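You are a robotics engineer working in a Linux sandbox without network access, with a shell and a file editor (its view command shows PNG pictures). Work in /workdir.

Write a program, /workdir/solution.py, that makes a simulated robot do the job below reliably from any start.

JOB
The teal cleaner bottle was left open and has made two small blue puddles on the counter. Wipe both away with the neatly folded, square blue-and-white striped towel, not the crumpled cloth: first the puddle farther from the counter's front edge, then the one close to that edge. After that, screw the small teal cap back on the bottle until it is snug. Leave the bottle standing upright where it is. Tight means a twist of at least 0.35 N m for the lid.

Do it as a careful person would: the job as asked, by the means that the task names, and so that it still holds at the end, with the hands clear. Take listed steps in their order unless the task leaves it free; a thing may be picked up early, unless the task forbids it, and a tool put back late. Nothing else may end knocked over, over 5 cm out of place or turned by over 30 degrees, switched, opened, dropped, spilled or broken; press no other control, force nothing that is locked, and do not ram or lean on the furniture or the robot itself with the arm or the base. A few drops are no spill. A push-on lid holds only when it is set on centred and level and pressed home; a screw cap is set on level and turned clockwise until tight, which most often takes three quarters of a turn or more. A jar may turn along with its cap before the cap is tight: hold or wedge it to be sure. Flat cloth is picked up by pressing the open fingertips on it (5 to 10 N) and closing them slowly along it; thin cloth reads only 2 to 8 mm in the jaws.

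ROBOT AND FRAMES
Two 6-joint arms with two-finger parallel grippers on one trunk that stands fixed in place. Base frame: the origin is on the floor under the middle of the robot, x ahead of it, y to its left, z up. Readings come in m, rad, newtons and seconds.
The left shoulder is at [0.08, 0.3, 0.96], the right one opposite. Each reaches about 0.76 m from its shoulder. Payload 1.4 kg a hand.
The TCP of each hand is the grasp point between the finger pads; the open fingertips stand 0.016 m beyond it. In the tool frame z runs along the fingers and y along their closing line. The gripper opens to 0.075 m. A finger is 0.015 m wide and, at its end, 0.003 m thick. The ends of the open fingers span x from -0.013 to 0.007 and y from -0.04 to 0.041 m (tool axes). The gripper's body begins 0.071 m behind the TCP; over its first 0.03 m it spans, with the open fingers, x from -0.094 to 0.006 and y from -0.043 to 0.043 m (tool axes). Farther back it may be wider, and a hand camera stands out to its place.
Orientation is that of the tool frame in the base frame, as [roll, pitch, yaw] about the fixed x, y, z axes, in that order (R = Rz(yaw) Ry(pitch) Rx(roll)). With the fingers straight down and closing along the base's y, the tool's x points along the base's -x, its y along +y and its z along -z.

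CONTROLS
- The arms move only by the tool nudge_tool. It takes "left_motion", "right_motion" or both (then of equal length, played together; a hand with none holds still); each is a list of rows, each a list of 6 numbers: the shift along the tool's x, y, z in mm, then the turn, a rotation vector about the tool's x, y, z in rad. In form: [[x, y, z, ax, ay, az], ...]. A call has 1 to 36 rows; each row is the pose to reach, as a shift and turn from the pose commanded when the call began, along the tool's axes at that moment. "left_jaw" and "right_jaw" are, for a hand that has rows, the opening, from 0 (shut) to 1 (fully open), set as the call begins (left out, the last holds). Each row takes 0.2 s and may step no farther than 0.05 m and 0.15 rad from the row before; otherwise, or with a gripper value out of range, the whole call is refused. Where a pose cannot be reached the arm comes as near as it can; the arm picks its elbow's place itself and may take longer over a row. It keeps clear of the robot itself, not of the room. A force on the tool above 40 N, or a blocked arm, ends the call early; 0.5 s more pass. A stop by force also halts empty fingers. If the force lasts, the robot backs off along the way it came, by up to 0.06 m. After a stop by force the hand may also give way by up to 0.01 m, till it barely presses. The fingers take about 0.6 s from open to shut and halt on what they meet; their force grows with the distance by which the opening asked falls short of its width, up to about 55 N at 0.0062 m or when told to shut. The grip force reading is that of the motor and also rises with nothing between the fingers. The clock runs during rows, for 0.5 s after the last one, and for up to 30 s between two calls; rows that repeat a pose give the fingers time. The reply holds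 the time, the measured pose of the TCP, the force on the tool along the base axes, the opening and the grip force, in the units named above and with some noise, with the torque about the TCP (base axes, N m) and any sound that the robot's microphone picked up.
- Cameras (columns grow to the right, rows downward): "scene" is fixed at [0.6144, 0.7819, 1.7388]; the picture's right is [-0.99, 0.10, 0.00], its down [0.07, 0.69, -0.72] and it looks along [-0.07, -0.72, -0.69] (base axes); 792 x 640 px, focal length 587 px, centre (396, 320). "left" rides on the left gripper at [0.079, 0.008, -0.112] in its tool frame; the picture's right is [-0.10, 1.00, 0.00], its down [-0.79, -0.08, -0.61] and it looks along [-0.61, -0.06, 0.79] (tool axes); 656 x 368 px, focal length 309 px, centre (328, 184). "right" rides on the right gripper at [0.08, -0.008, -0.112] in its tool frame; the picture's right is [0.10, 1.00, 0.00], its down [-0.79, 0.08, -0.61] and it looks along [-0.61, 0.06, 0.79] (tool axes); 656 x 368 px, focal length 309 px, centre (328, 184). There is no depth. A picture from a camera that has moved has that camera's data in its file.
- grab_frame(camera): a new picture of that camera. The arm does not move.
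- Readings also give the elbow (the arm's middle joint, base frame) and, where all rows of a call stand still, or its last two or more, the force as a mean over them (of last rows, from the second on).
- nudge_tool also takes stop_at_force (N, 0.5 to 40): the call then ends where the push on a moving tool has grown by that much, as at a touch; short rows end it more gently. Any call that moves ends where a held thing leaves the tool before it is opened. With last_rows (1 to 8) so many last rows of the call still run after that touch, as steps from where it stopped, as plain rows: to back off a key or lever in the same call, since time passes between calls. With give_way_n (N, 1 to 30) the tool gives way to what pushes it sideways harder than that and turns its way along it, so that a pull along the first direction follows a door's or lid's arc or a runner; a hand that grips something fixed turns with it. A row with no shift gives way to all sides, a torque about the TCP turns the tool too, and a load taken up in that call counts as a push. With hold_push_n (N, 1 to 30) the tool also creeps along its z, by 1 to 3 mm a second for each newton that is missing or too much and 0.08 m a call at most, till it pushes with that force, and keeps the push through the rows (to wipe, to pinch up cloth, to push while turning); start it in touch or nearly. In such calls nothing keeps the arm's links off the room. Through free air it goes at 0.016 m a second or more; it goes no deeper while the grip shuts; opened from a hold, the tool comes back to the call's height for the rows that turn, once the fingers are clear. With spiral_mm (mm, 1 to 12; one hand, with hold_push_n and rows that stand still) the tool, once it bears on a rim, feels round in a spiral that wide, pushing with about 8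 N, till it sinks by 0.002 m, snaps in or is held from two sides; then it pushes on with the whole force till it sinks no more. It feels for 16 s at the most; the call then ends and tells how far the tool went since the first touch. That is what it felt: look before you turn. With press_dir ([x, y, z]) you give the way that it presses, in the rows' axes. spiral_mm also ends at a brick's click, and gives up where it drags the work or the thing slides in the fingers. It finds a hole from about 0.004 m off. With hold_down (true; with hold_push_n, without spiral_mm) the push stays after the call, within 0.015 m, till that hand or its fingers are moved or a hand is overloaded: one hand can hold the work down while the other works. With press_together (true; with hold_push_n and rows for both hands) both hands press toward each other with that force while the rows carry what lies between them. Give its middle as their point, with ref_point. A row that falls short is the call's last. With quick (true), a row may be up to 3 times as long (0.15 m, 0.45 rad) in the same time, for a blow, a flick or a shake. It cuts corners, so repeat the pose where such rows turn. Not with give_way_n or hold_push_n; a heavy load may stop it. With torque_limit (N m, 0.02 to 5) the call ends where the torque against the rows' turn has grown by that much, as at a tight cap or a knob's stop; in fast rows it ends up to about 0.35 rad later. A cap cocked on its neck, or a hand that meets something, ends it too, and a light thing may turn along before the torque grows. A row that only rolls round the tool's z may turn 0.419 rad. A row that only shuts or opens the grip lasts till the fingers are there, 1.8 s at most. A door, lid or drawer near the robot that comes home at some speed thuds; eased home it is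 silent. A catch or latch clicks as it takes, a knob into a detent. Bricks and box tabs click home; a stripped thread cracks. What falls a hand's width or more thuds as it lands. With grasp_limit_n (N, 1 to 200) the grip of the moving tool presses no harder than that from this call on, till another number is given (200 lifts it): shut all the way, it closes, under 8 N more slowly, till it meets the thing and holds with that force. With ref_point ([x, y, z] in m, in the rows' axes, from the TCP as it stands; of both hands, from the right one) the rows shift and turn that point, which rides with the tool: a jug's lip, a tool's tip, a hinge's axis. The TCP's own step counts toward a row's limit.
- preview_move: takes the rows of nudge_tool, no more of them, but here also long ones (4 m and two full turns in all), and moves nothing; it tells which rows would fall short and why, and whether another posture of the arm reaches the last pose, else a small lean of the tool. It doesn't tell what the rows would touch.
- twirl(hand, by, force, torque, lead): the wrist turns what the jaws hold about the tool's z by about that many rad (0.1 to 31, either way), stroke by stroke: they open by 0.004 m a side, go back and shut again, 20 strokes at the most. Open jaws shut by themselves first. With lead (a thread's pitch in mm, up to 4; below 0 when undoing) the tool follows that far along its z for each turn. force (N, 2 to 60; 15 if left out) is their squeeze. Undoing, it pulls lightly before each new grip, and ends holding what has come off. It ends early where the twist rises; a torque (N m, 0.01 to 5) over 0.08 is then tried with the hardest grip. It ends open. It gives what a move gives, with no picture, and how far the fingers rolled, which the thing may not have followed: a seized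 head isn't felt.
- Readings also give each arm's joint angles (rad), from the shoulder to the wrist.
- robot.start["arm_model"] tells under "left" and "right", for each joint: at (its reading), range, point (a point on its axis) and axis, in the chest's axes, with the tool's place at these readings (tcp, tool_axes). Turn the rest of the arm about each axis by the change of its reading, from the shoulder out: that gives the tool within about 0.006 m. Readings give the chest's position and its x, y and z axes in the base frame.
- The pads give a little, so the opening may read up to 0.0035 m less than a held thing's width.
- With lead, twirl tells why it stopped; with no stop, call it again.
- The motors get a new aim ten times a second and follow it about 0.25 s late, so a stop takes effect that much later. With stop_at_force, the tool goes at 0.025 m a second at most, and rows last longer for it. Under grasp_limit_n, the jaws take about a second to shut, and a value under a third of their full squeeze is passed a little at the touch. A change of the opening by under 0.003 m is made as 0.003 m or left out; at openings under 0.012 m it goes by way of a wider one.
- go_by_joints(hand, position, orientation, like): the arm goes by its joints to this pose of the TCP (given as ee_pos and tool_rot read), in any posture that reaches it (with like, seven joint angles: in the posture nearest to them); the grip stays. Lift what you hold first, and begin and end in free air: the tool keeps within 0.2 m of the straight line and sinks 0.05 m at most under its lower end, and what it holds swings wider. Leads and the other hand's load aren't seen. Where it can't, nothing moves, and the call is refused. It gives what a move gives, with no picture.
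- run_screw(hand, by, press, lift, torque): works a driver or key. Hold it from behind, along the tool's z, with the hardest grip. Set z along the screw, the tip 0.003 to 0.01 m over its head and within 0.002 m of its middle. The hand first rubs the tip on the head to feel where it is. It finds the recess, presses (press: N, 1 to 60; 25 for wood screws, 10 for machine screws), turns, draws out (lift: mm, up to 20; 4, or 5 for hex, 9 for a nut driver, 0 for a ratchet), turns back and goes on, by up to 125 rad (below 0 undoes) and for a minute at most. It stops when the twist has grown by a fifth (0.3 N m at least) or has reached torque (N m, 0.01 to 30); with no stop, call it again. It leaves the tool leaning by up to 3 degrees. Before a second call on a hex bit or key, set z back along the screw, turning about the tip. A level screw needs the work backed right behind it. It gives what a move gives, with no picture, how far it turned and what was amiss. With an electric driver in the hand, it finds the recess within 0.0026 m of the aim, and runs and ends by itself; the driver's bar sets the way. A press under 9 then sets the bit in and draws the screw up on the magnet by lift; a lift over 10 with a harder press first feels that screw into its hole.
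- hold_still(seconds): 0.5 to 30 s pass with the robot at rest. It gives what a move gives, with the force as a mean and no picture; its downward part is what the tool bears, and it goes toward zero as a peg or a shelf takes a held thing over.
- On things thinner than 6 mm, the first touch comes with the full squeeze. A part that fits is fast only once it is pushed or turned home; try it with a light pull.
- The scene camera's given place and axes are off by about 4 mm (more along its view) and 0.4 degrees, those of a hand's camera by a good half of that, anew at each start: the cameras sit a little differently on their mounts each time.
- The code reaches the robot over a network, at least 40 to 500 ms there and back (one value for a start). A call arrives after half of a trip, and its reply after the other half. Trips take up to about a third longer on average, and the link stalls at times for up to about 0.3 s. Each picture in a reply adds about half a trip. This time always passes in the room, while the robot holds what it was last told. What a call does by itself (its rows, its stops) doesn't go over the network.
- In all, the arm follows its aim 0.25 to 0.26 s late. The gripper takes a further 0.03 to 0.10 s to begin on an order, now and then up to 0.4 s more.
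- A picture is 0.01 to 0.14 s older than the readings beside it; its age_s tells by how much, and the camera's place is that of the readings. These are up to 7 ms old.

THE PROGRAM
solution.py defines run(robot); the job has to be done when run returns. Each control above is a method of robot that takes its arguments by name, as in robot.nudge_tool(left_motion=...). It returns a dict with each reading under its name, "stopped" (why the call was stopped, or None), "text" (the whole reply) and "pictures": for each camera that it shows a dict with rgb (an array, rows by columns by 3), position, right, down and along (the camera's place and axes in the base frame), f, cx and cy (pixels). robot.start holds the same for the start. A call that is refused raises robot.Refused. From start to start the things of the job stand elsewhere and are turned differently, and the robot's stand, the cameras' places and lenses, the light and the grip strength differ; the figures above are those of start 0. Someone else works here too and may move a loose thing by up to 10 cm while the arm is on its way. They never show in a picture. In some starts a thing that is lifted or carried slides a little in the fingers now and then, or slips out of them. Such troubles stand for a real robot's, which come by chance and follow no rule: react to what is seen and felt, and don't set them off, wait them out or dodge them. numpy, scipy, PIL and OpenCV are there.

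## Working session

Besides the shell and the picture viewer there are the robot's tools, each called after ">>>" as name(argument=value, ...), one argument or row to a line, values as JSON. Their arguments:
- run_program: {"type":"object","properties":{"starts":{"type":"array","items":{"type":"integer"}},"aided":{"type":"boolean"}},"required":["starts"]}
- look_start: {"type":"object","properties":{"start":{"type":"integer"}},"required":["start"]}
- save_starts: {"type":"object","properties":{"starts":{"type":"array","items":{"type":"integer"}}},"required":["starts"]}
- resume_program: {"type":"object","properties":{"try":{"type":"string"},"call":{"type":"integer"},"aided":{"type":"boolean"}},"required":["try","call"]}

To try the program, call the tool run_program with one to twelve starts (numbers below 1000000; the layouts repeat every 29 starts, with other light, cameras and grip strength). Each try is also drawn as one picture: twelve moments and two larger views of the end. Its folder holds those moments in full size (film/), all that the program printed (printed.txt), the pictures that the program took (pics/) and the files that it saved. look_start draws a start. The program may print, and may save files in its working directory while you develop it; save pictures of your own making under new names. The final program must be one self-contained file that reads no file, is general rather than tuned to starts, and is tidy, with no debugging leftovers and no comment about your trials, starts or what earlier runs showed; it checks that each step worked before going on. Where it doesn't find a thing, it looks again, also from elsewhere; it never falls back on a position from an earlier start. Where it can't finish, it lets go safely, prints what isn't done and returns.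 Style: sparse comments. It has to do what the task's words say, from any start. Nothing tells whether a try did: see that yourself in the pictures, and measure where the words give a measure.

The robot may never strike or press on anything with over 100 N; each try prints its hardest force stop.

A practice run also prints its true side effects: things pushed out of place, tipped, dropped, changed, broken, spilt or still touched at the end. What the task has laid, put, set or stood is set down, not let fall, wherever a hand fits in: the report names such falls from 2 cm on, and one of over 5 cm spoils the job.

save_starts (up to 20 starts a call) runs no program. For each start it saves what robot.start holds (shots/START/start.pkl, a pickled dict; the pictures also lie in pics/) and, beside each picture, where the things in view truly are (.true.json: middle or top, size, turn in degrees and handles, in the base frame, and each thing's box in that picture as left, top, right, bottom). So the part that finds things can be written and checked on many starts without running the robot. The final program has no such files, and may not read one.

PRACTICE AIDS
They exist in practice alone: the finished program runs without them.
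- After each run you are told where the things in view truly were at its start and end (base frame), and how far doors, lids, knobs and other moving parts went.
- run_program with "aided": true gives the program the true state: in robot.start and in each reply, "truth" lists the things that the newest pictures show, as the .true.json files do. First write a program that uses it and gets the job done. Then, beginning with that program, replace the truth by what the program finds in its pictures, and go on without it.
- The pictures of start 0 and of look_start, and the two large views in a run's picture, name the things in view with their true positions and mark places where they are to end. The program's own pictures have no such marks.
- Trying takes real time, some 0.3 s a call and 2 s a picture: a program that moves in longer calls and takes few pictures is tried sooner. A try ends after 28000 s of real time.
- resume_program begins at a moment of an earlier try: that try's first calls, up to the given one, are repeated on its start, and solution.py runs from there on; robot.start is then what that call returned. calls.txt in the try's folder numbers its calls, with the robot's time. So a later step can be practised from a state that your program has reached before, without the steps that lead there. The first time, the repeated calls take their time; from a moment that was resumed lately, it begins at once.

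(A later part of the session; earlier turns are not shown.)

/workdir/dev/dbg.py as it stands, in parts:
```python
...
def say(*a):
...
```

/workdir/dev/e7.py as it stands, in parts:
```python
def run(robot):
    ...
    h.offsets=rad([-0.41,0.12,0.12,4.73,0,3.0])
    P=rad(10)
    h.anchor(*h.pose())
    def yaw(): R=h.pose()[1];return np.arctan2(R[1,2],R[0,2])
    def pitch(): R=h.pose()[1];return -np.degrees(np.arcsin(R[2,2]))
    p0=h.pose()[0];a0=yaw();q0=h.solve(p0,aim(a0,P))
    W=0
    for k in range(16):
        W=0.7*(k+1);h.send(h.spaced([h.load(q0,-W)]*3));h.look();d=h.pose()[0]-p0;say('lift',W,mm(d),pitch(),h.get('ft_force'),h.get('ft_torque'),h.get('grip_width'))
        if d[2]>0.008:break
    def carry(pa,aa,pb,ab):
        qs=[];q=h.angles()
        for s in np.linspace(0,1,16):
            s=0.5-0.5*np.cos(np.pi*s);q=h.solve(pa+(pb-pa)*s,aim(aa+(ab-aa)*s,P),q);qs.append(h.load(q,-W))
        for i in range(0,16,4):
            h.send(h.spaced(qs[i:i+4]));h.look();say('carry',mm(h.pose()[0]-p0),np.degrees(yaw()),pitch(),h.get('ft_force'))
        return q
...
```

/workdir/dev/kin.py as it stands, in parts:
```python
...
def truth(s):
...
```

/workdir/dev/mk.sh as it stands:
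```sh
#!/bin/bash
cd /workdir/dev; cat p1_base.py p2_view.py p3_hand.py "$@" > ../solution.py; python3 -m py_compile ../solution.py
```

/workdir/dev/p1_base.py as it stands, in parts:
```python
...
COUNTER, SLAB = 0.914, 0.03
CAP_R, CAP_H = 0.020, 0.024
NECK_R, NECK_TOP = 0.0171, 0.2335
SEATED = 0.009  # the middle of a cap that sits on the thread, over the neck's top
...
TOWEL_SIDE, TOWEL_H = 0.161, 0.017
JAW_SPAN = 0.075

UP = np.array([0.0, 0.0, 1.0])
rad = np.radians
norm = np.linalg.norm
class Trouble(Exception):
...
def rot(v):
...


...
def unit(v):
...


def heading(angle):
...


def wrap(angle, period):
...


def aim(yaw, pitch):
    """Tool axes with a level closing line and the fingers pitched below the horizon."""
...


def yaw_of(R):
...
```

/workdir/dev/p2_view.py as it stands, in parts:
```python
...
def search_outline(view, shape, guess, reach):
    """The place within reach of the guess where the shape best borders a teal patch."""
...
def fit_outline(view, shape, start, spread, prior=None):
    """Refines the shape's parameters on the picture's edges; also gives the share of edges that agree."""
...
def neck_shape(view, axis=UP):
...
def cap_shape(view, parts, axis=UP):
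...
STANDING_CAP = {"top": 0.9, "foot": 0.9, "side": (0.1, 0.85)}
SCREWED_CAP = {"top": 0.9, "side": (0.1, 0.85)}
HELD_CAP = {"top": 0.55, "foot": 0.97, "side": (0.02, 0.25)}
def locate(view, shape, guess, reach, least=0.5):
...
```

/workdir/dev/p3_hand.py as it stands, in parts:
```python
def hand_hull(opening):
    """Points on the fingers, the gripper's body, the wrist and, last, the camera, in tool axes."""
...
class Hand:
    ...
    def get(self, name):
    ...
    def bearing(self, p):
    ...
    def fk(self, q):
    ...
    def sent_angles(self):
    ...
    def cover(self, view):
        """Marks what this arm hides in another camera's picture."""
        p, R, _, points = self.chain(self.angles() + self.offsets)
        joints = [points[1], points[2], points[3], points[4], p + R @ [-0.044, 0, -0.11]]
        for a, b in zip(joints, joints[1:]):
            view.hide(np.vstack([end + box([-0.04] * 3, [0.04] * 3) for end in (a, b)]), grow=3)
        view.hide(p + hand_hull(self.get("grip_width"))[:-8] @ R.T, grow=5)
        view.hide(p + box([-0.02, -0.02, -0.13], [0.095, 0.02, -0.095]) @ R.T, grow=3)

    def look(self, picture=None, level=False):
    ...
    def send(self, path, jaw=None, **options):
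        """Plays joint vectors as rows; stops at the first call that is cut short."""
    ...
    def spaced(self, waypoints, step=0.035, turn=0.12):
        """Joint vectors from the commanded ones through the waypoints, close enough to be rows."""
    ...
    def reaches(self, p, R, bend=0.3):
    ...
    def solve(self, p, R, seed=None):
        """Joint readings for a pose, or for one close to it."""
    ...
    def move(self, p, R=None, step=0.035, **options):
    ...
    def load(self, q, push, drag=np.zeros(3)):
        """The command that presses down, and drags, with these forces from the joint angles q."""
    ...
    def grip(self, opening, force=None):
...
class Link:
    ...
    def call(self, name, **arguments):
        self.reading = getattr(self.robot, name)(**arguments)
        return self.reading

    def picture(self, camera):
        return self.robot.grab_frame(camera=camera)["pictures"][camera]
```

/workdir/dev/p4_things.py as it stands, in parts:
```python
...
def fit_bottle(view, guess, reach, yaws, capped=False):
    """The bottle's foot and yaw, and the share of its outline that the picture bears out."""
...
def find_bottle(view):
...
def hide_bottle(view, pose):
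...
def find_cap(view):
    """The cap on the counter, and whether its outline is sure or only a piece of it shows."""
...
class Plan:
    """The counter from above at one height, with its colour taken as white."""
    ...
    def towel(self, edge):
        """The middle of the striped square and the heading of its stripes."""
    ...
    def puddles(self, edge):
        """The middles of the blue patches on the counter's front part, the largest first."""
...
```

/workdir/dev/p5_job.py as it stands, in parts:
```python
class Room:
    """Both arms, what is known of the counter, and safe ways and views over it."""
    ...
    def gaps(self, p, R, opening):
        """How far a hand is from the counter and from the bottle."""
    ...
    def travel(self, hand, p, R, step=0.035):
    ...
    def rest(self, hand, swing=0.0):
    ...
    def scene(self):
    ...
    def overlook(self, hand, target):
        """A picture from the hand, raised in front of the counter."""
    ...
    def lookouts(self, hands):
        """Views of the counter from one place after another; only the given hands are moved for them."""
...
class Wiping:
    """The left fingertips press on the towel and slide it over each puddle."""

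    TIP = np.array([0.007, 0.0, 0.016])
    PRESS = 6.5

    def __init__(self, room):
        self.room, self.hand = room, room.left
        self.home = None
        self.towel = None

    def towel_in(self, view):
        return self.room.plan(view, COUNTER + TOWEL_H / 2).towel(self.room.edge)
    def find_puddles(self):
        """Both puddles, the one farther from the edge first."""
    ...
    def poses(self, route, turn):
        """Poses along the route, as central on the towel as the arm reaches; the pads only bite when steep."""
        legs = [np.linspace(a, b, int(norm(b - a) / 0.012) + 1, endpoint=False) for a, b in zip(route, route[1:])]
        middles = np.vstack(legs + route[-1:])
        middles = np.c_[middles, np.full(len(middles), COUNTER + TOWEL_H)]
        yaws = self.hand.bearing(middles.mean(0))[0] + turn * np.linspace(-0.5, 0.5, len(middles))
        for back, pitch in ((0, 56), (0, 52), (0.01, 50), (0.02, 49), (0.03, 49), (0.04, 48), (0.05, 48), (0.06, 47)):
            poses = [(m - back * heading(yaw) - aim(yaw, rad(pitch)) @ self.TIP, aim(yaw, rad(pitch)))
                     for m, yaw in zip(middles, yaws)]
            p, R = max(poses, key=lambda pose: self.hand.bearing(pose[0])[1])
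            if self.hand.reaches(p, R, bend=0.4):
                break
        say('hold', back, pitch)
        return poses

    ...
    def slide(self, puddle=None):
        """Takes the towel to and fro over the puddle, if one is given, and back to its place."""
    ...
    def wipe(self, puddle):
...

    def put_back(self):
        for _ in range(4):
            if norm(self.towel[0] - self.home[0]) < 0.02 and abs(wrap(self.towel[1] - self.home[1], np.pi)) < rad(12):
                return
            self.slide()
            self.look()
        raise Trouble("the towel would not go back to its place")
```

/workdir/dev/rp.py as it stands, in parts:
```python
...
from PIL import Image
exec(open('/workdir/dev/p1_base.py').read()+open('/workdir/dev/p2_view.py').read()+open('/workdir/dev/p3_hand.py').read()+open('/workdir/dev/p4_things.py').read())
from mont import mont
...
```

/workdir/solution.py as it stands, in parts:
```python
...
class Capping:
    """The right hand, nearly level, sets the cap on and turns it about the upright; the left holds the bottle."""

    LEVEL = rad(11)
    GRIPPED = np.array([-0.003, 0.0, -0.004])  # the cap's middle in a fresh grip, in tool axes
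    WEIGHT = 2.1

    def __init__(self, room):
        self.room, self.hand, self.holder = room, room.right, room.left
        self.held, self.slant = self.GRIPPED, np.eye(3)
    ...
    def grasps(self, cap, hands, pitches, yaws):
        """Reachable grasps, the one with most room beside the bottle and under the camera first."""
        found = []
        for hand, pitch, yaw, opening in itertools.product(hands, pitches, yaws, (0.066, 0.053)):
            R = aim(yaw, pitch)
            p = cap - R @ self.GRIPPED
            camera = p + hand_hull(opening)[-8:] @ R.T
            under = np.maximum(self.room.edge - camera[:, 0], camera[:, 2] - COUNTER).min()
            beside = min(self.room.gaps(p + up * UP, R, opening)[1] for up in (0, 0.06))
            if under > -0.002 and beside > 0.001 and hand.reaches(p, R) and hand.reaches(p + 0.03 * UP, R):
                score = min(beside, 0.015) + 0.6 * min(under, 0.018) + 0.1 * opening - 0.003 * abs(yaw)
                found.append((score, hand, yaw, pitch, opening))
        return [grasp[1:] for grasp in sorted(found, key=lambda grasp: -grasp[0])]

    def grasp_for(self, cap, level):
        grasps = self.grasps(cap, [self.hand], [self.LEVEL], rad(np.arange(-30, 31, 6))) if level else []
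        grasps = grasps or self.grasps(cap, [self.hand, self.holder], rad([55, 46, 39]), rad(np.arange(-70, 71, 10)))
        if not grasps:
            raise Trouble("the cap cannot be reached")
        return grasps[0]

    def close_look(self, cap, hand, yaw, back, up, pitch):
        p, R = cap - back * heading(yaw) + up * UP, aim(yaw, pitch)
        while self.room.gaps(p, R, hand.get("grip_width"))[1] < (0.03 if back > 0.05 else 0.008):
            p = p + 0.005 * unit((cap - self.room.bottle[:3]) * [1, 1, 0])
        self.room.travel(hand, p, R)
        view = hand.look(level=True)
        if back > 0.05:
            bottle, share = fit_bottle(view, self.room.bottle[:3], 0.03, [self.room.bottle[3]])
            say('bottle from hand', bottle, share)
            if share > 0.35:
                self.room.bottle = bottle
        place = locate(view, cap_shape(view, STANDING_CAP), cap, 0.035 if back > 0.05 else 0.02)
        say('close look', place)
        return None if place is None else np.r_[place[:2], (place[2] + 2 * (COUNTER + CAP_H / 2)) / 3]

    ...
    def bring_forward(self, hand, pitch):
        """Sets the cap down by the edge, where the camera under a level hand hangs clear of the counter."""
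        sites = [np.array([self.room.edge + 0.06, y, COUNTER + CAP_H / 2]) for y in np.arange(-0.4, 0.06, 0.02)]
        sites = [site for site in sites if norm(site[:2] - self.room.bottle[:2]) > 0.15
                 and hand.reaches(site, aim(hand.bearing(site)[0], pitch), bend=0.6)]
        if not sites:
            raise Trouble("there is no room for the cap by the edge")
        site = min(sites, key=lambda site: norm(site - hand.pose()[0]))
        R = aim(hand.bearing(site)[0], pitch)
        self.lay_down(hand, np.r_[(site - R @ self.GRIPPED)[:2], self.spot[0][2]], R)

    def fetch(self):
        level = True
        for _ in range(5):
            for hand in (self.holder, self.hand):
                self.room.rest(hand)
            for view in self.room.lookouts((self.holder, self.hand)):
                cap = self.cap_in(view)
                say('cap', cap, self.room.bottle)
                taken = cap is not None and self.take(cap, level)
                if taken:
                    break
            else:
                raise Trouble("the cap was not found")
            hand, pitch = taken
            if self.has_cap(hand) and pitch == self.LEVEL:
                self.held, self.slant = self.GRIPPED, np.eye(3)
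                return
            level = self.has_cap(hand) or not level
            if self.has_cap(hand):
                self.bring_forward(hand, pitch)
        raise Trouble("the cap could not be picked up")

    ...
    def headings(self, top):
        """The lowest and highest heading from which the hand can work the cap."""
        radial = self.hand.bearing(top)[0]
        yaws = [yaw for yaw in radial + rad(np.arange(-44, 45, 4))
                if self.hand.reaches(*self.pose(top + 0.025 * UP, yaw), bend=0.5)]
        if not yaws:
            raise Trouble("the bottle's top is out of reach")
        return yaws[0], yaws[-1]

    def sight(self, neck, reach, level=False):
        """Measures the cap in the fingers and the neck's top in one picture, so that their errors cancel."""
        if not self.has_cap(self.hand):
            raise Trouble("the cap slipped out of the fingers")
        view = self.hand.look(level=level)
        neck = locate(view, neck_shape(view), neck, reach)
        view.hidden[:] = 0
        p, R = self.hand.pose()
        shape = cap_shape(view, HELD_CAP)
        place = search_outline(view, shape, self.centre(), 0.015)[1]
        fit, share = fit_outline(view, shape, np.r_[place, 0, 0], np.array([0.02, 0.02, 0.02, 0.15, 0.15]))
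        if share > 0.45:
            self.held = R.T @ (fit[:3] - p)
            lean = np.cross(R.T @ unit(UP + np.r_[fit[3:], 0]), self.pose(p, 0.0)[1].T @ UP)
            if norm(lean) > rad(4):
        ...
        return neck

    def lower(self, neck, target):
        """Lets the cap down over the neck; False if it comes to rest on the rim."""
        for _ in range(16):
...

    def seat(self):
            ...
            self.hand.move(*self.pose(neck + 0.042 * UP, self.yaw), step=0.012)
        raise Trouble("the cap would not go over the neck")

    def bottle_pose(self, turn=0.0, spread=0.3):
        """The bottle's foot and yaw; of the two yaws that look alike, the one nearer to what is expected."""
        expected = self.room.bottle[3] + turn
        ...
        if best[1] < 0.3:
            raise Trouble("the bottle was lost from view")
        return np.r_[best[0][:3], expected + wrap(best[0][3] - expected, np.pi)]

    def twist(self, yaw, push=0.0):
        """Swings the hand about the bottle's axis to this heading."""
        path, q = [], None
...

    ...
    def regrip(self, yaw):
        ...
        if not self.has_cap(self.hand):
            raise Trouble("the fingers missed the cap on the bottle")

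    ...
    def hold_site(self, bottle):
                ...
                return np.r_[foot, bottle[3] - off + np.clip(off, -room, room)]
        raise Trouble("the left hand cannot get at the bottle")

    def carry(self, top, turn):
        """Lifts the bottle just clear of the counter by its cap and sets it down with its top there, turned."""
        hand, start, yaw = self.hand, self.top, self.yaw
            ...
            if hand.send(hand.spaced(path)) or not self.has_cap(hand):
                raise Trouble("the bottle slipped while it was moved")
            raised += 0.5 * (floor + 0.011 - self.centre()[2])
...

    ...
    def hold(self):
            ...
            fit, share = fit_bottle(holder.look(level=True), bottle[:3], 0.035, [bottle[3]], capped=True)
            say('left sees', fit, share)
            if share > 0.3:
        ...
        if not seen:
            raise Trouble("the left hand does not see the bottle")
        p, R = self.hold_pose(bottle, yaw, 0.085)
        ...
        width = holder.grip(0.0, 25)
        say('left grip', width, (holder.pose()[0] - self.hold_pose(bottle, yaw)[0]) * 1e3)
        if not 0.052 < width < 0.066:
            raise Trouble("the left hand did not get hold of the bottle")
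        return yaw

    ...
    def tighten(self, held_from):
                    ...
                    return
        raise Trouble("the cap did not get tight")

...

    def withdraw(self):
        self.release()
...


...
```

View /workdir/dev/v.png

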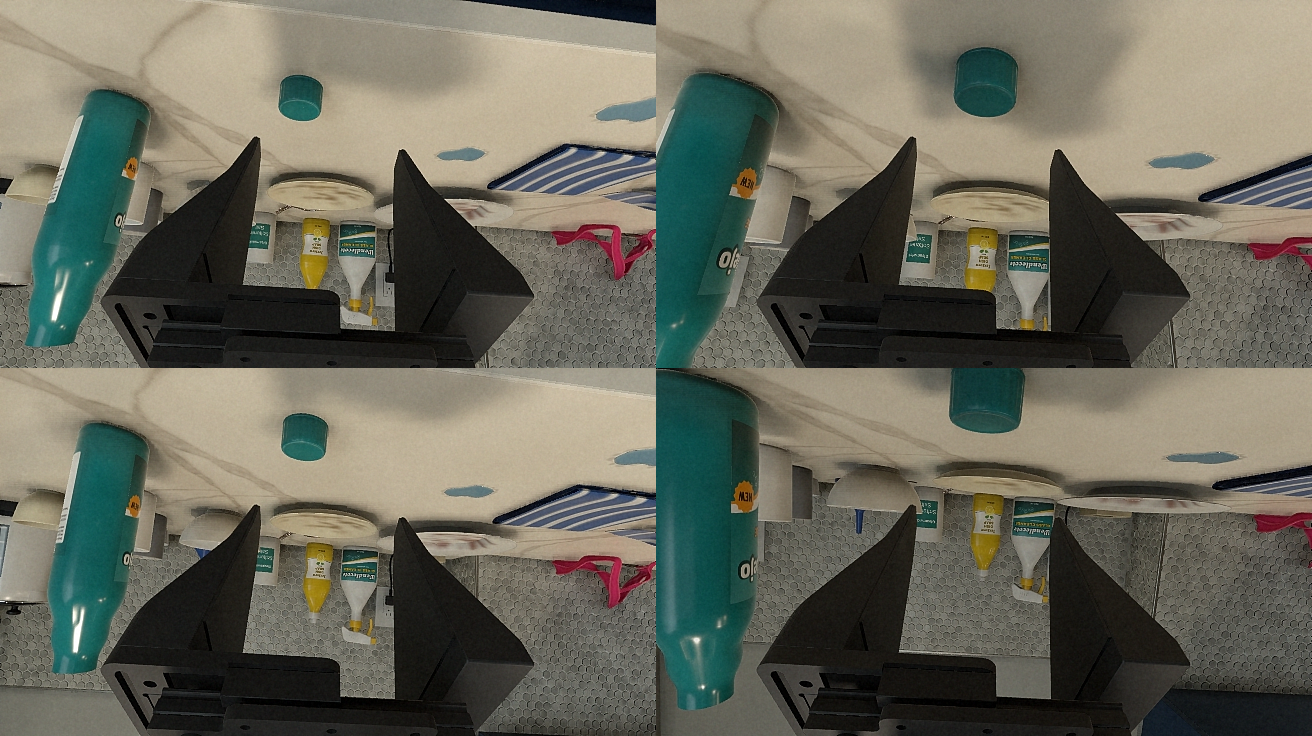

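```bash
cd /workdir/dev; cp p6_cap.py p6_old.txt; cat > p6_cap.py <<'E'
class Capping:
    """The right hand, nearly level, sets the cap on and turns it about the upright; the left holds the bottle."""

    LEVEL = rad(11)
    GRIPPED = np.array([-0.003, 0.0, -0.004])  # the cap's middle in a fresh grip, in tool axes

    def __init__(self, room):
        self.room, self.hand, self.holder = room, room.right, room.left
        self.held, self.slant = self.GRIPPED, np.eye(3)
        self.spot = self.top = self.home = None
        self.yaw = self.engaged = 0.0
        self.on = self.tight = self.holding = False

    @staticmethod
    def has_cap(hand):
        return 0.035 < hand.get("grip_width") < 0.044

    def cap_in(self, view):
        bottle = find_bottle(view)
        if bottle is not None:
            self.room.bottle = bottle
        hide_bottle(view, self.room.bottle)
        return find_cap(view)[0]

    def grasp_pose(self, cap, yaw, pitch):
        R = aim(yaw, pitch)
        p = cap - R @ self.GRIPPED
        return np.r_[p[:2], max(p[2], COUNTER - 0.001 - (R @ FINGERTIP)[2])], R

    def grasps(self, cap, hands, pitches, yaws):
        """Reachable grasps, the one with most room beside the bottle and under the camera first."""
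        found = []
        for hand, pitch, yaw, opening in itertools.product(hands, pitches, yaws, (0.066, 0.053)):
            p, R = self.grasp_pose(cap, yaw, pitch)
            camera = p + hand_hull(opening)[-8:] @ R.T
            under = np.maximum(self.room.edge - camera[:, 0], camera[:, 2] - COUNTER).min()
            beside = min(self.room.gaps(p + up * UP, R, opening)[1] for up in (0, 0.06))
            if under > -0.002 and beside > 0.001 and hand.reaches(p, R) and hand.reaches(p + 0.03 * UP, R):
                score = min(beside, 0.015) + 0.6 * min(under, 0.018) + 0.1 * opening - 0.003 * abs(yaw)
                found.append((score, hand, yaw, pitch, opening))
        return [grasp[1:] for grasp in sorted(found, key=lambda grasp: -grasp[0])]

    def grasp_for(self, cap, level):
        grasps = self.grasps(cap, [self.hand], [self.LEVEL], rad(np.arange(-30, 31, 6))) if level else []
        grasps = grasps or self.grasps(cap, [self.hand, self.holder], rad([55, 46, 39]), rad(np.arange(-70, 71, 10)))
        if not grasps:
            raise Trouble("the cap cannot be reached")
        return grasps[0]

    def view_of(self, cap, hand, yaw, pitch, back, up, gap):
        p, R = cap - back * heading(yaw) + up * UP, aim(yaw, pitch)
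        while self.room.gaps(p, R, hand.get("grip_width"))[1] < gap:
            p = p + 0.005 * unit((cap - self.room.bottle[:3]) * [1, 1, 0])
        self.room.travel(hand, p, R)
        return hand.look(level=True)

    @staticmethod
    def standing_cap(view, guess, reach):
        place = locate(view, cap_shape(view, STANDING_CAP), guess, reach)
        say('close look', place)
        return None if place is None else np.r_[place[:2], (place[2] + 2 * (COUNTER + CAP_H / 2)) / 3]

    def inspect(self, cap, hand):
        """Measures the cap, the bottle and the counter's edge in one picture."""
        room = self.room
        view = self.view_of(cap, hand, 0.4 * hand.bearing(cap)[0], rad(62), 0.14, 0.1, 0.04)
        bottle, share = fit_bottle(view, room.bottle[:3], 0.03, [room.bottle[3]])
        if share > 0.35:
            room.bottle = bottle
        edge = Plan(view).edge()
        say('inspect', bottle, share, edge, room.edge)
        if edge is not None and abs(edge - room.edge) < 0.035:
            room.edge = edge
        return self.standing_cap(view, cap, 0.035)

    def take(self, cap, level):
        """Tries to pick the cap off the counter; gives the hand and its pitch, or None if the cap is not there."""
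        hand = self.hand if cap[1] < 0.15 else self.holder
        hand.grip(0.066)
        cap = self.inspect(cap, hand)
        if cap is None:
            return None
        chosen, yaw, pitch, opening = self.grasp_for(cap, level)
        say('grasp', chosen.side, np.degrees([yaw, pitch]), opening)
        if chosen is not hand:
            self.room.rest(hand)
            hand = chosen
        hand.grip(opening)
        cap = self.standing_cap(self.view_of(cap, hand, yaw, max(pitch, rad(40)), 0.05, 0.06, 0.008), cap, 0.02)
        if cap is None:
            return None
        p, R = self.spot = self.grasp_pose(cap - 0.003 * heading(yaw), yaw, pitch)
        hand.move(p + 0.04 * UP, R, step=0.02)
        hand.settle(p + 0.035 * UP, R, flat=0.002, upright=0.01, tries=2)
        hand.move(p + 0.004 * UP, R, step=0.01)
        hand.settle(p, R, flat=0.0015, upright=0.0025, tries=5)
        say('at cap', (hand.pose()[0] - p) * 1e3)
        if hand.pose()[0][2] < p[2] + 0.008:
            hand.grip(0.0, 25)
        say('gripped', hand.get('grip_width'))
        if not self.has_cap(hand):
            hand.grip(opening)
        hand.move(p + 0.05 * UP - 0.005 * heading(yaw), R, step=0.012)
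        return hand, pitch

    def lay_down(self, hand, p, R):
        self.room.travel(hand, p + 0.04 * UP, R, step=0.025)
        hand.move(p + 0.004 * UP, R, step=0.01)
        hand.settle(p - 0.002 * UP, R, flat=0.004, upright=0.003, tries=3)
        hand.grip(0.055)
        hand.move(p + 0.06 * UP, R, step=0.015)

    def bring_forward(self, hand, pitch):
        """Sets the cap down by the edge, where the camera under a level hand hangs clear of the counter."""
        sites = [np.array([self.room.edge + 0.065, y, COUNTER + CAP_H / 2]) for y in np.arange(-0.4, 0.06, 0.02)]
        sites = [site for site in sites if norm(site[:2] - self.room.bottle[:2]) > 0.15
                 and hand.reaches(site, aim(hand.bearing(site)[0], pitch), bend=0.6)]
        if not sites:
            raise Trouble("there is no room for the cap by the edge")
        site = min(sites, key=lambda site: norm(site - hand.pose()[0]))
        self.lay_down(hand, *self.grasp_pose(site, hand.bearing(site)[0], pitch))

    def fetch(self):
        misses = 0
        for _ in range(6):
            for hand in (self.holder, self.hand):
                self.room.rest(hand)
            for view in self.room.lookouts((self.holder, self.hand)):
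                cap = self.cap_in(view)
                say('cap', cap, self.room.bottle)
                taken = cap is not None and self.take(cap, level=misses % 3 < 2)
                if taken:
                    break
            else:
                raise Trouble("the cap was not found")
            hand, pitch = taken
            if not self.has_cap(hand):
                misses += 1
            elif pitch == self.LEVEL:
                self.held, self.slant = self.GRIPPED, np.eye(3)
                return
            else:
                self.bring_forward(hand, pitch)
                misses = 0
        raise Trouble("the cap could not be picked up")

    def pose(self, centre, yaw):
        R = aim(yaw, self.LEVEL) @ self.slant
        return centre - R @ self.held, R

    def centre(self):
        p, R = self.hand.pose()
        return p + R @ self.held

    def settle(self, centre, yaw, **options):
        return self.hand.settle(centre, self.pose(centre, yaw)[1], self.held, **options)

    def headings(self, top):
        """The lowest and highest heading from which the hand can work the cap."""
        radial = self.hand.bearing(top)[0]
        yaws = [yaw for yaw in radial + rad(np.arange(-44, 45, 4))
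                if self.hand.reaches(*self.pose(top + 0.025 * UP, yaw), bend=0.5)]
        if not yaws:
            raise Trouble("the bottle's top is out of reach")
        return yaws[0], yaws[-1]

    def sight(self, neck, reach, level=False):
        """Measures the cap in the fingers and the neck's top in one picture, so that their errors cancel."""
        if not self.has_cap(self.hand):
            raise Trouble("the cap slipped out of the fingers")
        view = self.hand.look(level=level)
        neck = locate(view, neck_shape(view), neck, reach)
        if neck is None:
            raise Trouble("the bottle's neck was not where it had been")
        view.hidden[:] = 0
        p, R = self.hand.pose()
        shape = cap_shape(view, HELD_CAP)
        place = search_outline(view, shape, self.centre(), 0.015)[1]
        fit, share = fit_outline(view, shape, np.r_[place, 0, 0], np.array([0.02, 0.02, 0.02, 0.15, 0.15]))
        if share > 0.45:
            self.held = R.T @ (fit[:3] - p)
            lean = np.cross(R.T @ unit(UP + np.r_[fit[3:], 0]), self.pose(p, 0.0)[1].T @ UP)
            if norm(lean) > rad(4):
                self.slant = self.slant @ rot(lean)
        say('sight', neck, 'held', self.held * 1e3, np.degrees(fit[3:]), round(share, 2), (fit[:3] - neck) * 1e3)
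        return neck

    def lower(self, neck, target):
        """Lets the cap down over the neck; False if it comes to rest on the rim."""
        for _ in range(18):
            centre = self.centre()
            height = centre[2] - neck[2]
            p, R = self.hand.fk(self.hand.sent_angles() + self.hand.offsets)
            lead = (centre - p - R @ self.held)[2]
            say('  lower', (centre - target) * 1e3, round(lead * 1e3))
            if height < SEATED + 0.006:
                return self.has_cap(self.hand)
            if lead > 0.028:
                return False
            aside = np.clip((target - centre)[:2], -0.003, 0.003) * (height > 0.022)
            self.hand.shift(np.r_[aside, -0.004 if norm(aside) < 0.0015 else -0.002], rows=3)
        return False

    def seat(self):
        neck = self.room.bottle[:3] + NECK_TOP * UP
        radial = self.hand.bearing(neck)[0]
        self.room.travel(self.hand, *self.pose(neck + 0.04 * UP - 0.11 * heading(radial), radial), step=0.03)
        self.room.bottle = self.bottle_pose()
        neck = self.sight(self.room.bottle[:3] + NECK_TOP * UP, 0.04, level=True)
        self.yaw = self.headings(neck)[1]
        for yaw in (radial, self.yaw):
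            self.hand.move(*self.pose(neck + 0.05 * UP, yaw), step=0.025)
        for depth, side in ((0, 0), (0, 0), (2, 0), (-2, 0), (0, 2), (0, -2), (4, 0), (-4, 0)):
            for _ in range(3):
                self.settle(neck + 0.038 * UP, self.yaw, flat=0.002, upright=0.004, tries=4)
                before, neck = neck, self.sight(neck, 0.02)
                if norm(neck - before) < 0.004:
                    break
            target = neck + 0.001 * rot(UP * self.yaw) @ [depth, side, 0]
            self.settle(target + 0.034 * UP, self.yaw, flat=0.0007, upright=0.004, tries=5)
            if self.lower(neck, target):
                self.top, self.on, self.engaged = np.r_[self.centre()[:2], neck[2] + SEATED], True, 0.0
                self.room.bottle[:2] = self.top[:2]
                if self.home is None:
                    self.home = self.room.bottle.copy()
                return
            self.hand.move(*self.pose(neck + 0.042 * UP, self.yaw), step=0.012)
        raise Trouble("the cap would not go over the neck")

    def bottle_pose(self, turn=0.0, spread=0.3):
        """The bottle's foot and yaw; of the two yaws that look alike, the one nearer to what is expected."""
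        expected = self.room.bottle[3] + turn
        best = (None, 0.0)
        for source in (self.room.scene, lambda: self.room.overlook(self.holder, self.room.bottle)):
            view = source()
            fit = fit_bottle(view, self.room.bottle[:3], 0.035, expected + np.arange(-spread, spread + 0.01, 0.3), self.on)
            if fit[1] < 0.4 and not self.has_cap(self.hand) * self.on:
                fit = find_bottle(view), 0.4
            say('bottle', fit[0], None if fit[0] is None else np.degrees(fit[0][3]), fit[1])
            if fit[0] is not None and fit[1] > best[1]:
                best = fit
            if best[1] > 0.55:
                break
        if best[1] < 0.3:
            raise Trouble("the bottle was lost from view")
        foot = np.r_[self.centre()[:2], COUNTER] if self.on and self.has_cap(self.hand) else best[0][:3]
        return np.r_[foot, expected + wrap(best[0][3] - expected, np.pi)]

    def twist(self, yaw, push=0.0):
        """Swings the hand about the bottle's axis to this heading."""
        path, q = [], None
        for step in np.linspace(self.yaw, yaw, int(abs(yaw - self.yaw) / 0.09) + 2):
            q = self.hand.solve(*self.pose(self.top, step), q)
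            path.append(self.hand.load(q, push))
        self.yaw = yaw
        if self.hand.send(self.hand.spaced(path)):
            raise Trouble("the hand was stopped while it turned the cap")

    def relax(self):
        self.yaw = yaw_of(self.hand.pose()[1] @ self.slant.T)
        self.twist(self.yaw)

    def release(self):
        if self.has_cap(self.hand):
            self.relax()
        self.hand.grip(0.068)
        self.held, self.slant = self.GRIPPED, np.eye(3)

    def regrip(self, yaw):
        if self.has_cap(self.hand):
            self.release()
        self.twist(yaw)
        view = self.hand.look()
        top = locate(view, cap_shape(view, SCREWED_CAP), self.top, 0.015, least=0.2)
        say('regrip', top, self.top)
        if top is not None and abs(top[2] - self.top[2]) < 0.008:
            self.top = top
        self.settle(self.top, yaw, flat=0.0015, upright=0.002, tries=5)
        self.hand.grip(0.0, 45)
        if not self.has_cap(self.hand):
            raise Trouble("the fingers missed the cap on the bottle")

    def approach(self):
        """Takes hold of the cap on the bottle again, coming from afar."""
        top = self.room.bottle[:3] + (NECK_TOP + SEATED) * UP
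        self.yaw = self.hand.bearing(top)[0]
        for back, reach in ((0.12, 0.04), (0.06, 0.02)):
            self.room.travel(self.hand, *self.pose(top - back * heading(self.yaw), self.yaw), step=0.025)
            view = self.hand.look(level=True)
            top = locate(view, cap_shape(view, SCREWED_CAP), top, reach, least=0.3)
            if top is None:
                raise Trouble("the cap was not seen on the bottle")
        self.top = top
        self.hand.move(*self.pose(top, self.yaw), step=0.015)
        self.regrip(self.yaw)

    def hold_pose(self, foot, yaw, back=0.02, up=0.0, pitch=LEVEL):
        return np.r_[foot[:2], COUNTER + 0.1 + up] - back * heading(yaw), aim(yaw, pitch)

    def hold_headings(self, foot, bend=0.75):
        yaws = self.holder.bearing(foot)[0] + rad(np.arange(-24, 9, 4))
        return [yaw for yaw in yaws if self.holder.reaches(*self.hold_pose(foot, yaw), bend=bend)]

    def holdable(self):
        """Whether the bottle's narrow side faces the left hand, within its reach."""
        bottle = self.room.bottle
        return any(abs(wrap(bottle[3] - yaw, np.pi)) < rad(5) for yaw in self.hold_headings(bottle))

    def way_into_reach(self):
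        """The least shift and turn of the bottle after which the left hand can hold it with ease."""
        bottle = self.room.bottle
        for shift in np.arange(0, 0.35, 0.01):
            foot = bottle[:3] - shift * heading(self.holder.bearing(bottle)[0])
            foot[0] = max(foot[0], min(bottle[0], self.room.edge + 0.08))
            yaws = self.hold_headings(foot, bend=0.95)
            if len(yaws) > 3:
                off = wrap((yaws[0] + yaws[-1]) / 2 - bottle[3], np.pi)
                return foot - bottle[:3], off - np.clip(off, -rad(4), rad(4))
        raise Trouble("the left hand cannot get at the bottle")

    def carry(self, top, turn):
        """Lifts the bottle just clear of the counter by its cap and sets it down with its top there, turned."""
        hand, start, yaw = self.hand, self.top, self.yaw
        q = hand.solve(*self.pose(start + 0.008 * UP, yaw))
        before, floor = hand.look(), self.centre()[2]
        for lift in np.arange(1.5, 6.5, 0.6):
            hand.send(hand.spaced([hand.load(q, -lift)] * 3))
            if self.centre()[2] > floor + 0.006:
                break
        after = hand.look()
        say('lifted', lift, (self.centre()[2] - floor) * 1e3, (before.teal ^ after.teal).sum() / before.teal.sum())
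        n = int(max(norm(top - start) / 0.02, abs(turn) / 0.18)) + 1
        lift -= 0.4
        for k in range(n):
            path = []
            for share in (k + np.arange(1, 4) / 3) / n:
                q = hand.solve(*self.pose(start + (top - start) * share + 0.008 * UP, yaw + turn * share), q)
                path.append(hand.load(q, -lift))
            self.top, self.yaw = start + (top - start) * share, yaw + turn * share
            self.room.bottle = self.room.bottle + np.r_[(top - start)[:2], 0, turn] / n
            if hand.send(hand.spaced(path)) or not self.has_cap(hand):
                raise Trouble("the bottle slipped while it was moved")
            lift += 50 * (floor + 0.009 - self.centre()[2])
            hand.look(); say('  carry', (self.centre()[2] - floor) * 1e3, lift)
        q = hand.solve(*self.pose(top, self.yaw), q)
        hand.send(hand.spaced([hand.load(q, push) for push in np.linspace(-lift, 1.5, 12)], step=0.01))

    def move_bottle(self, shift, turn):
        """Turns the bottle by its cap; it is lifted only if it has to be shifted too."""
        top = self.top + shift
        for _ in range(4):
            (low, high), (end_low, end_high) = self.headings(self.top), self.headings(top)
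            part = np.clip(turn, end_low - high, end_high - low)
            first, last = max(low, end_low - part), min(high, end_high - part)
            if not first - 0.05 < self.yaw < last + 0.05:
                self.regrip((first + last) / 2)
            if shift.any() and (norm(top - self.top) > 0.012 or not self.tight):
                self.carry(top, part)
            else:
                self.twist(self.yaw + part)
                self.room.bottle[3] += part
            turn -= part
            if abs(turn) < rad(4):
                break
        self.room.bottle = self.bottle_pose()

    def run_down(self):
        """Turns the cap one-handed. The bottle turns along by degrees, until the left hand can take it."""
        for _ in range(14):
            if self.holdable():
                return
            yaws, bottle_yaw = self.hold_headings(self.room.bottle), self.room.bottle[3]
            if len(yaws) < 3 and self.engaged > rad(80):
                say('into reach', self.way_into_reach())
                self.move_bottle(*self.way_into_reach())
                continue
            low, high = self.headings(self.top)
            if self.yaw < low + 0.2:
                self.regrip(high)
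            sweep = min(self.yaw - low, np.pi if len(yaws) < 3 else (bottle_yaw - yaws[0]) % np.pi)
            self.twist(self.yaw - sweep, push=3.5)
            self.twist(self.yaw)
            self.room.bottle = self.bottle_pose(-sweep / 2, 0.9)
            self.engaged += sweep + self.room.bottle[3] - bottle_yaw
            say('engaged', np.degrees([sweep, self.engaged]), (self.centre() - self.top) * 1e3)
        raise Trouble("the bottle would not come round for the left hand")

    def hold(self):
        holder, bottle = self.holder, self.room.bottle
        radial = holder.bearing(bottle)[0]
        yaw = radial + np.clip(wrap(bottle[3] - radial, np.pi), rad(-27), rad(11))
        holder.grip(JAW_SPAN)
        seen = False
        for back, up, pitch in ((0.22, 0.06, 25), (0.16, 0.03, 14)):
            self.room.travel(holder, *self.hold_pose(bottle, yaw, back, up, rad(pitch)))
            fit, share = fit_bottle(holder.look(level=True), bottle[:3], 0.035, [bottle[3]], capped=True)
            say('left sees', fit, share)
            if share > 0.3:
                bottle, seen = np.r_[fit[:3], bottle[3]], True
        if not seen:
            raise Trouble("the left hand does not see the bottle")
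        p, R = self.hold_pose(bottle, yaw, 0.085)
        holder.move(p, R, step=0.02)
        holder.settle(p, R, flat=0.0015, upright=0.006, tries=4)
        self.holding = True
        holder.shift(0.067 * heading(yaw), rows=8)
        width = holder.grip(0.0, 25)
        say('left grip', width, (holder.pose()[0] - self.hold_pose(bottle, yaw)[0]) * 1e3)
        if not 0.052 < width < 0.066:
            raise Trouble("the left hand did not get hold of the bottle")
        return yaw

    def unhold(self):
        if self.holding:
            self.holder.grip(JAW_SPAN)
            yaw = yaw_of(self.holder.pose()[1])
            self.holder.shift(-0.11 * heading(yaw) + 0.015 * UP, rows=9)
            self.room.bottle[3] += wrap(yaw - self.room.bottle[3], np.pi)
            self.holding = False

    def tighten(self, held_from):
        for stroke in range(12):
            low, high = self.headings(self.top)
            low = max(low, held_from + rad(42))
            if stroke:
                self.regrip(high)
            twists = np.zeros(2)
            while self.yaw > low + 0.03:
                self.twist(max(low, self.yaw - (0.15 if twists[0] < 0.28 else 0.05)), push=2.0)
                twists = np.array([self.hand.get("ft_torque")[2], -self.holder.get("ft_torque")[2]])
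                self.hand.look(); say('  twist', round(np.degrees(self.yaw)), twists, round(np.degrees(yaw_of(self.hand.pose()[1]) - self.yaw), 1))
                if twists[0] > 0.7 and twists[1] > 0.45 or twists[0] > 0.95:
                    self.tight = True
                    self.relax()
                    return
        raise Trouble("the cap did not get tight")

    def screw(self):
        self.run_down()
        high = self.headings(self.top)[1]
        if self.yaw < high - 0.1:
            self.regrip(high)
        self.tighten(self.hold())
        self.unhold()
        self.room.rest(self.holder)
        self.room.bottle = self.bottle_pose()

    def put_back(self):
        for _ in range(4):
            shift, turn = np.r_[(self.home - self.room.bottle)[:2], 0], wrap(self.home[3] - self.room.bottle[3], 2 * np.pi)
            say('back', shift * 1e3, np.degrees(turn))
            if norm(shift) < 0.02 and abs(turn) < rad(12):
                return
            self.move_bottle(shift * (norm(shift) > 0.018), turn)
        raise Trouble("the bottle would not go back to its place")

    def withdraw(self):
        self.release()
        self.hand.shift(-0.09 * heading(yaw_of(self.hand.pose()[1])), rows=7)

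    def finish(self):
        """Goes on from wherever the cap is now."""
        if not self.has_cap(self.hand):
            self.approach() if self.on else self.fetch()
        if not self.on:
            self.seat()
        if not self.tight:
            self.screw()
        self.put_back()
        self.withdraw()

    def back_off(self):
        self.unhold()
        if self.on:
            self.withdraw()
        elif self.has_cap(self.hand):
            self.hand.shift(0.03 * UP - 0.06 * heading(yaw_of(self.hand.pose()[1])), rows=6)
        self.room.rest(self.holder)
        if not self.has_cap(self.hand):
            self.room.rest(self.hand)

    def recover(self):
        self.back_off()
        self.room.bottle = self.bottle_pose(0.0, 1.5)
        if self.on:
            view = self.room.scene()
            hide_bottle(view, self.room.bottle)
            if find_cap(view)[1]:
                self.on = self.tight = False

    def let_go(self):
        self.back_off()
        for hand in (self.hand, self.holder):
            if self.has_cap(hand):
                self.lay_down(hand, *self.spot)
                self.room.rest(hand)


E
cat > p7_run.py <<'E'
def persist(step, recover, tries=4):
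    """Does the step, recovering and trying again after trouble; tells whether it got done."""
    for attempt in range(tries):
        try:
            if attempt:
                recover()
            step()
            return True
        except Trouble as trouble:
            print(f"Trouble: {trouble}.")
    return False


def run(robot):
    room = Room(robot)
    wiping, capping = Wiping(room), Capping(room)
    if persist(room.survey, lambda: None, tries=2):
        if not SKIP_WIPE: persist(wiping.finish, wiping.back_off)
        persist(wiping.back_off, lambda: None, tries=2)
        persist(capping.finish, capping.recover, tries=5)
        persist(capping.let_go, lambda: None, tries=2)
    room.scene(); say('end')
    undone = [what for what, done in (
        ("wiping the far puddle", wiping.wiped > 0), ("wiping the near puddle", wiping.wiped > 1),
        ("putting the towel back", wiping.in_place()), ("screwing the cap tight", capping.tight),
        ("putting the bottle back", capping.in_place())) if not done]
    print(f"Not done: {', '.join(undone)}." if undone else "Both puddles are wiped and the cap is tight.")
E
python3 - <<'E'
s=open('p6_cap.py').read()
old=s[s.index("    def put_back(self):"):s.index("    def withdraw(self):")]
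new='''    def way_home(self):
        way = self.home - self.room.bottle
        return np.r_[way[:2], 0], wrap(way[3], 2 * np.pi)

    def in_place(self):
        return self.home is None or norm(self.way_home()[0]) < 0.022 and abs(self.way_home()[1]) < rad(12)

    def put_back(self):
        for _ in range(4):
            shift, turn = self.way_home()
            say('back', shift * 1e3, np.degrees(turn))
            if self.in_place():
                return
            self.move_bottle(shift * (norm(shift) > 0.018), turn)
        raise Trouble("the bottle would not go back to its place")

'''
s=s.replace(old,new)
open('p6_cap.py','w').write(s)
s=open('p5_job.py').read()
s=s.replace("    TIP = np.array([0.007, 0.0, 0.016])\n","").replace("self.TIP","FINGERTIP")
s=s.replace('''        self.home = None
        self.towel = None
''','''        self.home = self.towel = self.puddles = None
        self.wiped = 0
''')
old=s[s.index("    def put_back(self):"):]
new='''    def in_place(self):
        return self.home is None or (norm(self.towel[0] - self.home[0]) < 0.02
                                     and abs(wrap(self.towel[1] - self.home[1], np.pi)) < rad(12))

    def put_back(self):
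        for _ in range(4):
            if self.in_place():
                return
            self.slide()
            self.look()
        raise Trouble("the towel would not go back to its place")

    def finish(self):
        self.puddles = self.puddles or self.find_puddles()
        say('puddles', self.puddles)
        self.look()
        for puddle in self.puddles[self.wiped:]:
            self.wipe(puddle)
            self.wiped += 1
        self.put_back()

    def back_off(self):
        self.room.rest(self.hand)


'''
s=s.replace(old,new)
open('p5_job.py','w').write(s)
s=open('p1_base.py').read()
s=s.replace("JAW_SPAN = 0.075\n","JAW_SPAN = 0.075\nFINGERTIP = np.array([0.007, 0.0, 0.016])  # its lower corner, in tool axes\n")
open('p1_base.py','w').write(s)
s=open('p3_hand.py').read()
s=s.replace('''        self.reading = getattr(self.robot, name)(**arguments)
        return self.reading
''','''        try:
            self.reading = getattr(self.robot, name)(**arguments)
        except self.robot.Refused as refusal:
            raise Trouble(f"a move was refused ({refusal})") from None
        return self.reading
''')
open('p3_hand.py','w').write(s)
s=open('p4_things.py').read()
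open('p4_things.py','w').write(s.rstrip()+"\n\n\n")
E
echo "SKIP_WIPE = True" > skip.py; echo "SKIP_WIPE = False" > noskip.py
./mk.sh p4_things.py p5_job.py p6_cap.py p7_run.py skip.py dbg.py
python3 - <<'E'
from kin import *
for s in range(29):
    t=truth(s);b=t['cleaner bottle'];c=t['lid']
    print(s,np.round(b['centre'][:2],3),b.get('yaw'),round(np.hypot(b['centre'][0]-0.08,b['centre'][1]-0.3),3),np.round(c['centre'][:2],3),round(np.hypot(*(np.array(b['centre'][:2])-c['centre'][:2])),3))
E
```

```text
0 [ 0.537 -0.099] 0.0 0.607 [ 0.55 -0.03] 0.07
1 [ 0.644 -0.222] 52.0 0.768 [ 0.55 -0.03] 0.214
2 [ 0.543 -0.16 ] -169.0 0.653 [ 0.55 -0.08] 0.08
3 [ 0.532 -0.206] -30.0 0.678 [ 0.4  -0.13] 0.152
4 [ 0.617 -0.27 ] 69.0 0.783 [ 0.4  -0.13] 0.258
5 [ 0.564 -0.193] 2.0 0.691 [ 0.55 -0.08] 0.114
6 [ 0.694 -0.213] 54.0 0.8 [ 0.55 -0.08] 0.196
7 [ 0.557 -0.335] -9.0 0.794 [ 0.55 -0.08] 0.255
8 [ 0.558 -0.273] -18.0 0.746 [ 0.4  -0.13] 0.213
9 [ 0.673 -0.148] 121.0 0.743 [ 0.55 -0.03] 0.17
10 [ 0.631 -0.084] -66.0 0.672 [ 0.55 -0.03] 0.097
11 [ 0.551 -0.368] -114.0 0.817 [ 0.55 -0.13] 0.238
12 [ 0.627 -0.282] 148.0 0.799 [ 0.55 -0.08] 0.216
13 [ 0.66  -0.236] -20.0 0.79 [ 0.6  -0.03] 0.215
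14 [ 0.533 -0.304] -158.0 0.755 [ 0.55 -0.08] 0.225
15 [ 0.541 -0.172] -138.0 0.66 [ 0.55 -0.08] 0.092
16 [ 0.527 -0.268] 54.0 0.723 [ 0.4  -0.13] 0.188
17 [ 0.679 -0.218] -143.0 0.792 [ 0.55 -0.13] 0.156
18 [ 0.606 -0.223] -103.0 0.742 [ 0.55 -0.08] 0.154
19 [ 0.55  -0.199] -82.0 0.685 [ 0.55 -0.08] 0.119
20 [ 0.587 -0.272] 175.0 0.764 [ 0.55 -0.18] 0.099
21 [ 0.624 -0.337] 128.0 0.838 [ 0.55 -0.08] 0.267
22 [ 0.638 -0.28 ] -82.0 0.805 [ 0.55 -0.13] 0.174
23 [ 0.588 -0.193] 100.0 0.708 [ 0.55 -0.08] 0.119
24 [ 0.615 -0.218] -173.0 0.745 [ 0.55 -0.08] 0.153
25 [ 0.532 -0.243] -114.0 0.707 [ 0.55 -0.08] 0.164
26 [ 0.646 -0.204] -61.0 0.758 [ 0.55 -0.08] 0.157
27 [ 0.648 -0.251] 69.0 0.791 [ 0.55 -0.08] 0.197
28 [ 0.644 -0.054] -94.0 0.666 [ 0.55 -0.03] 0.097
```

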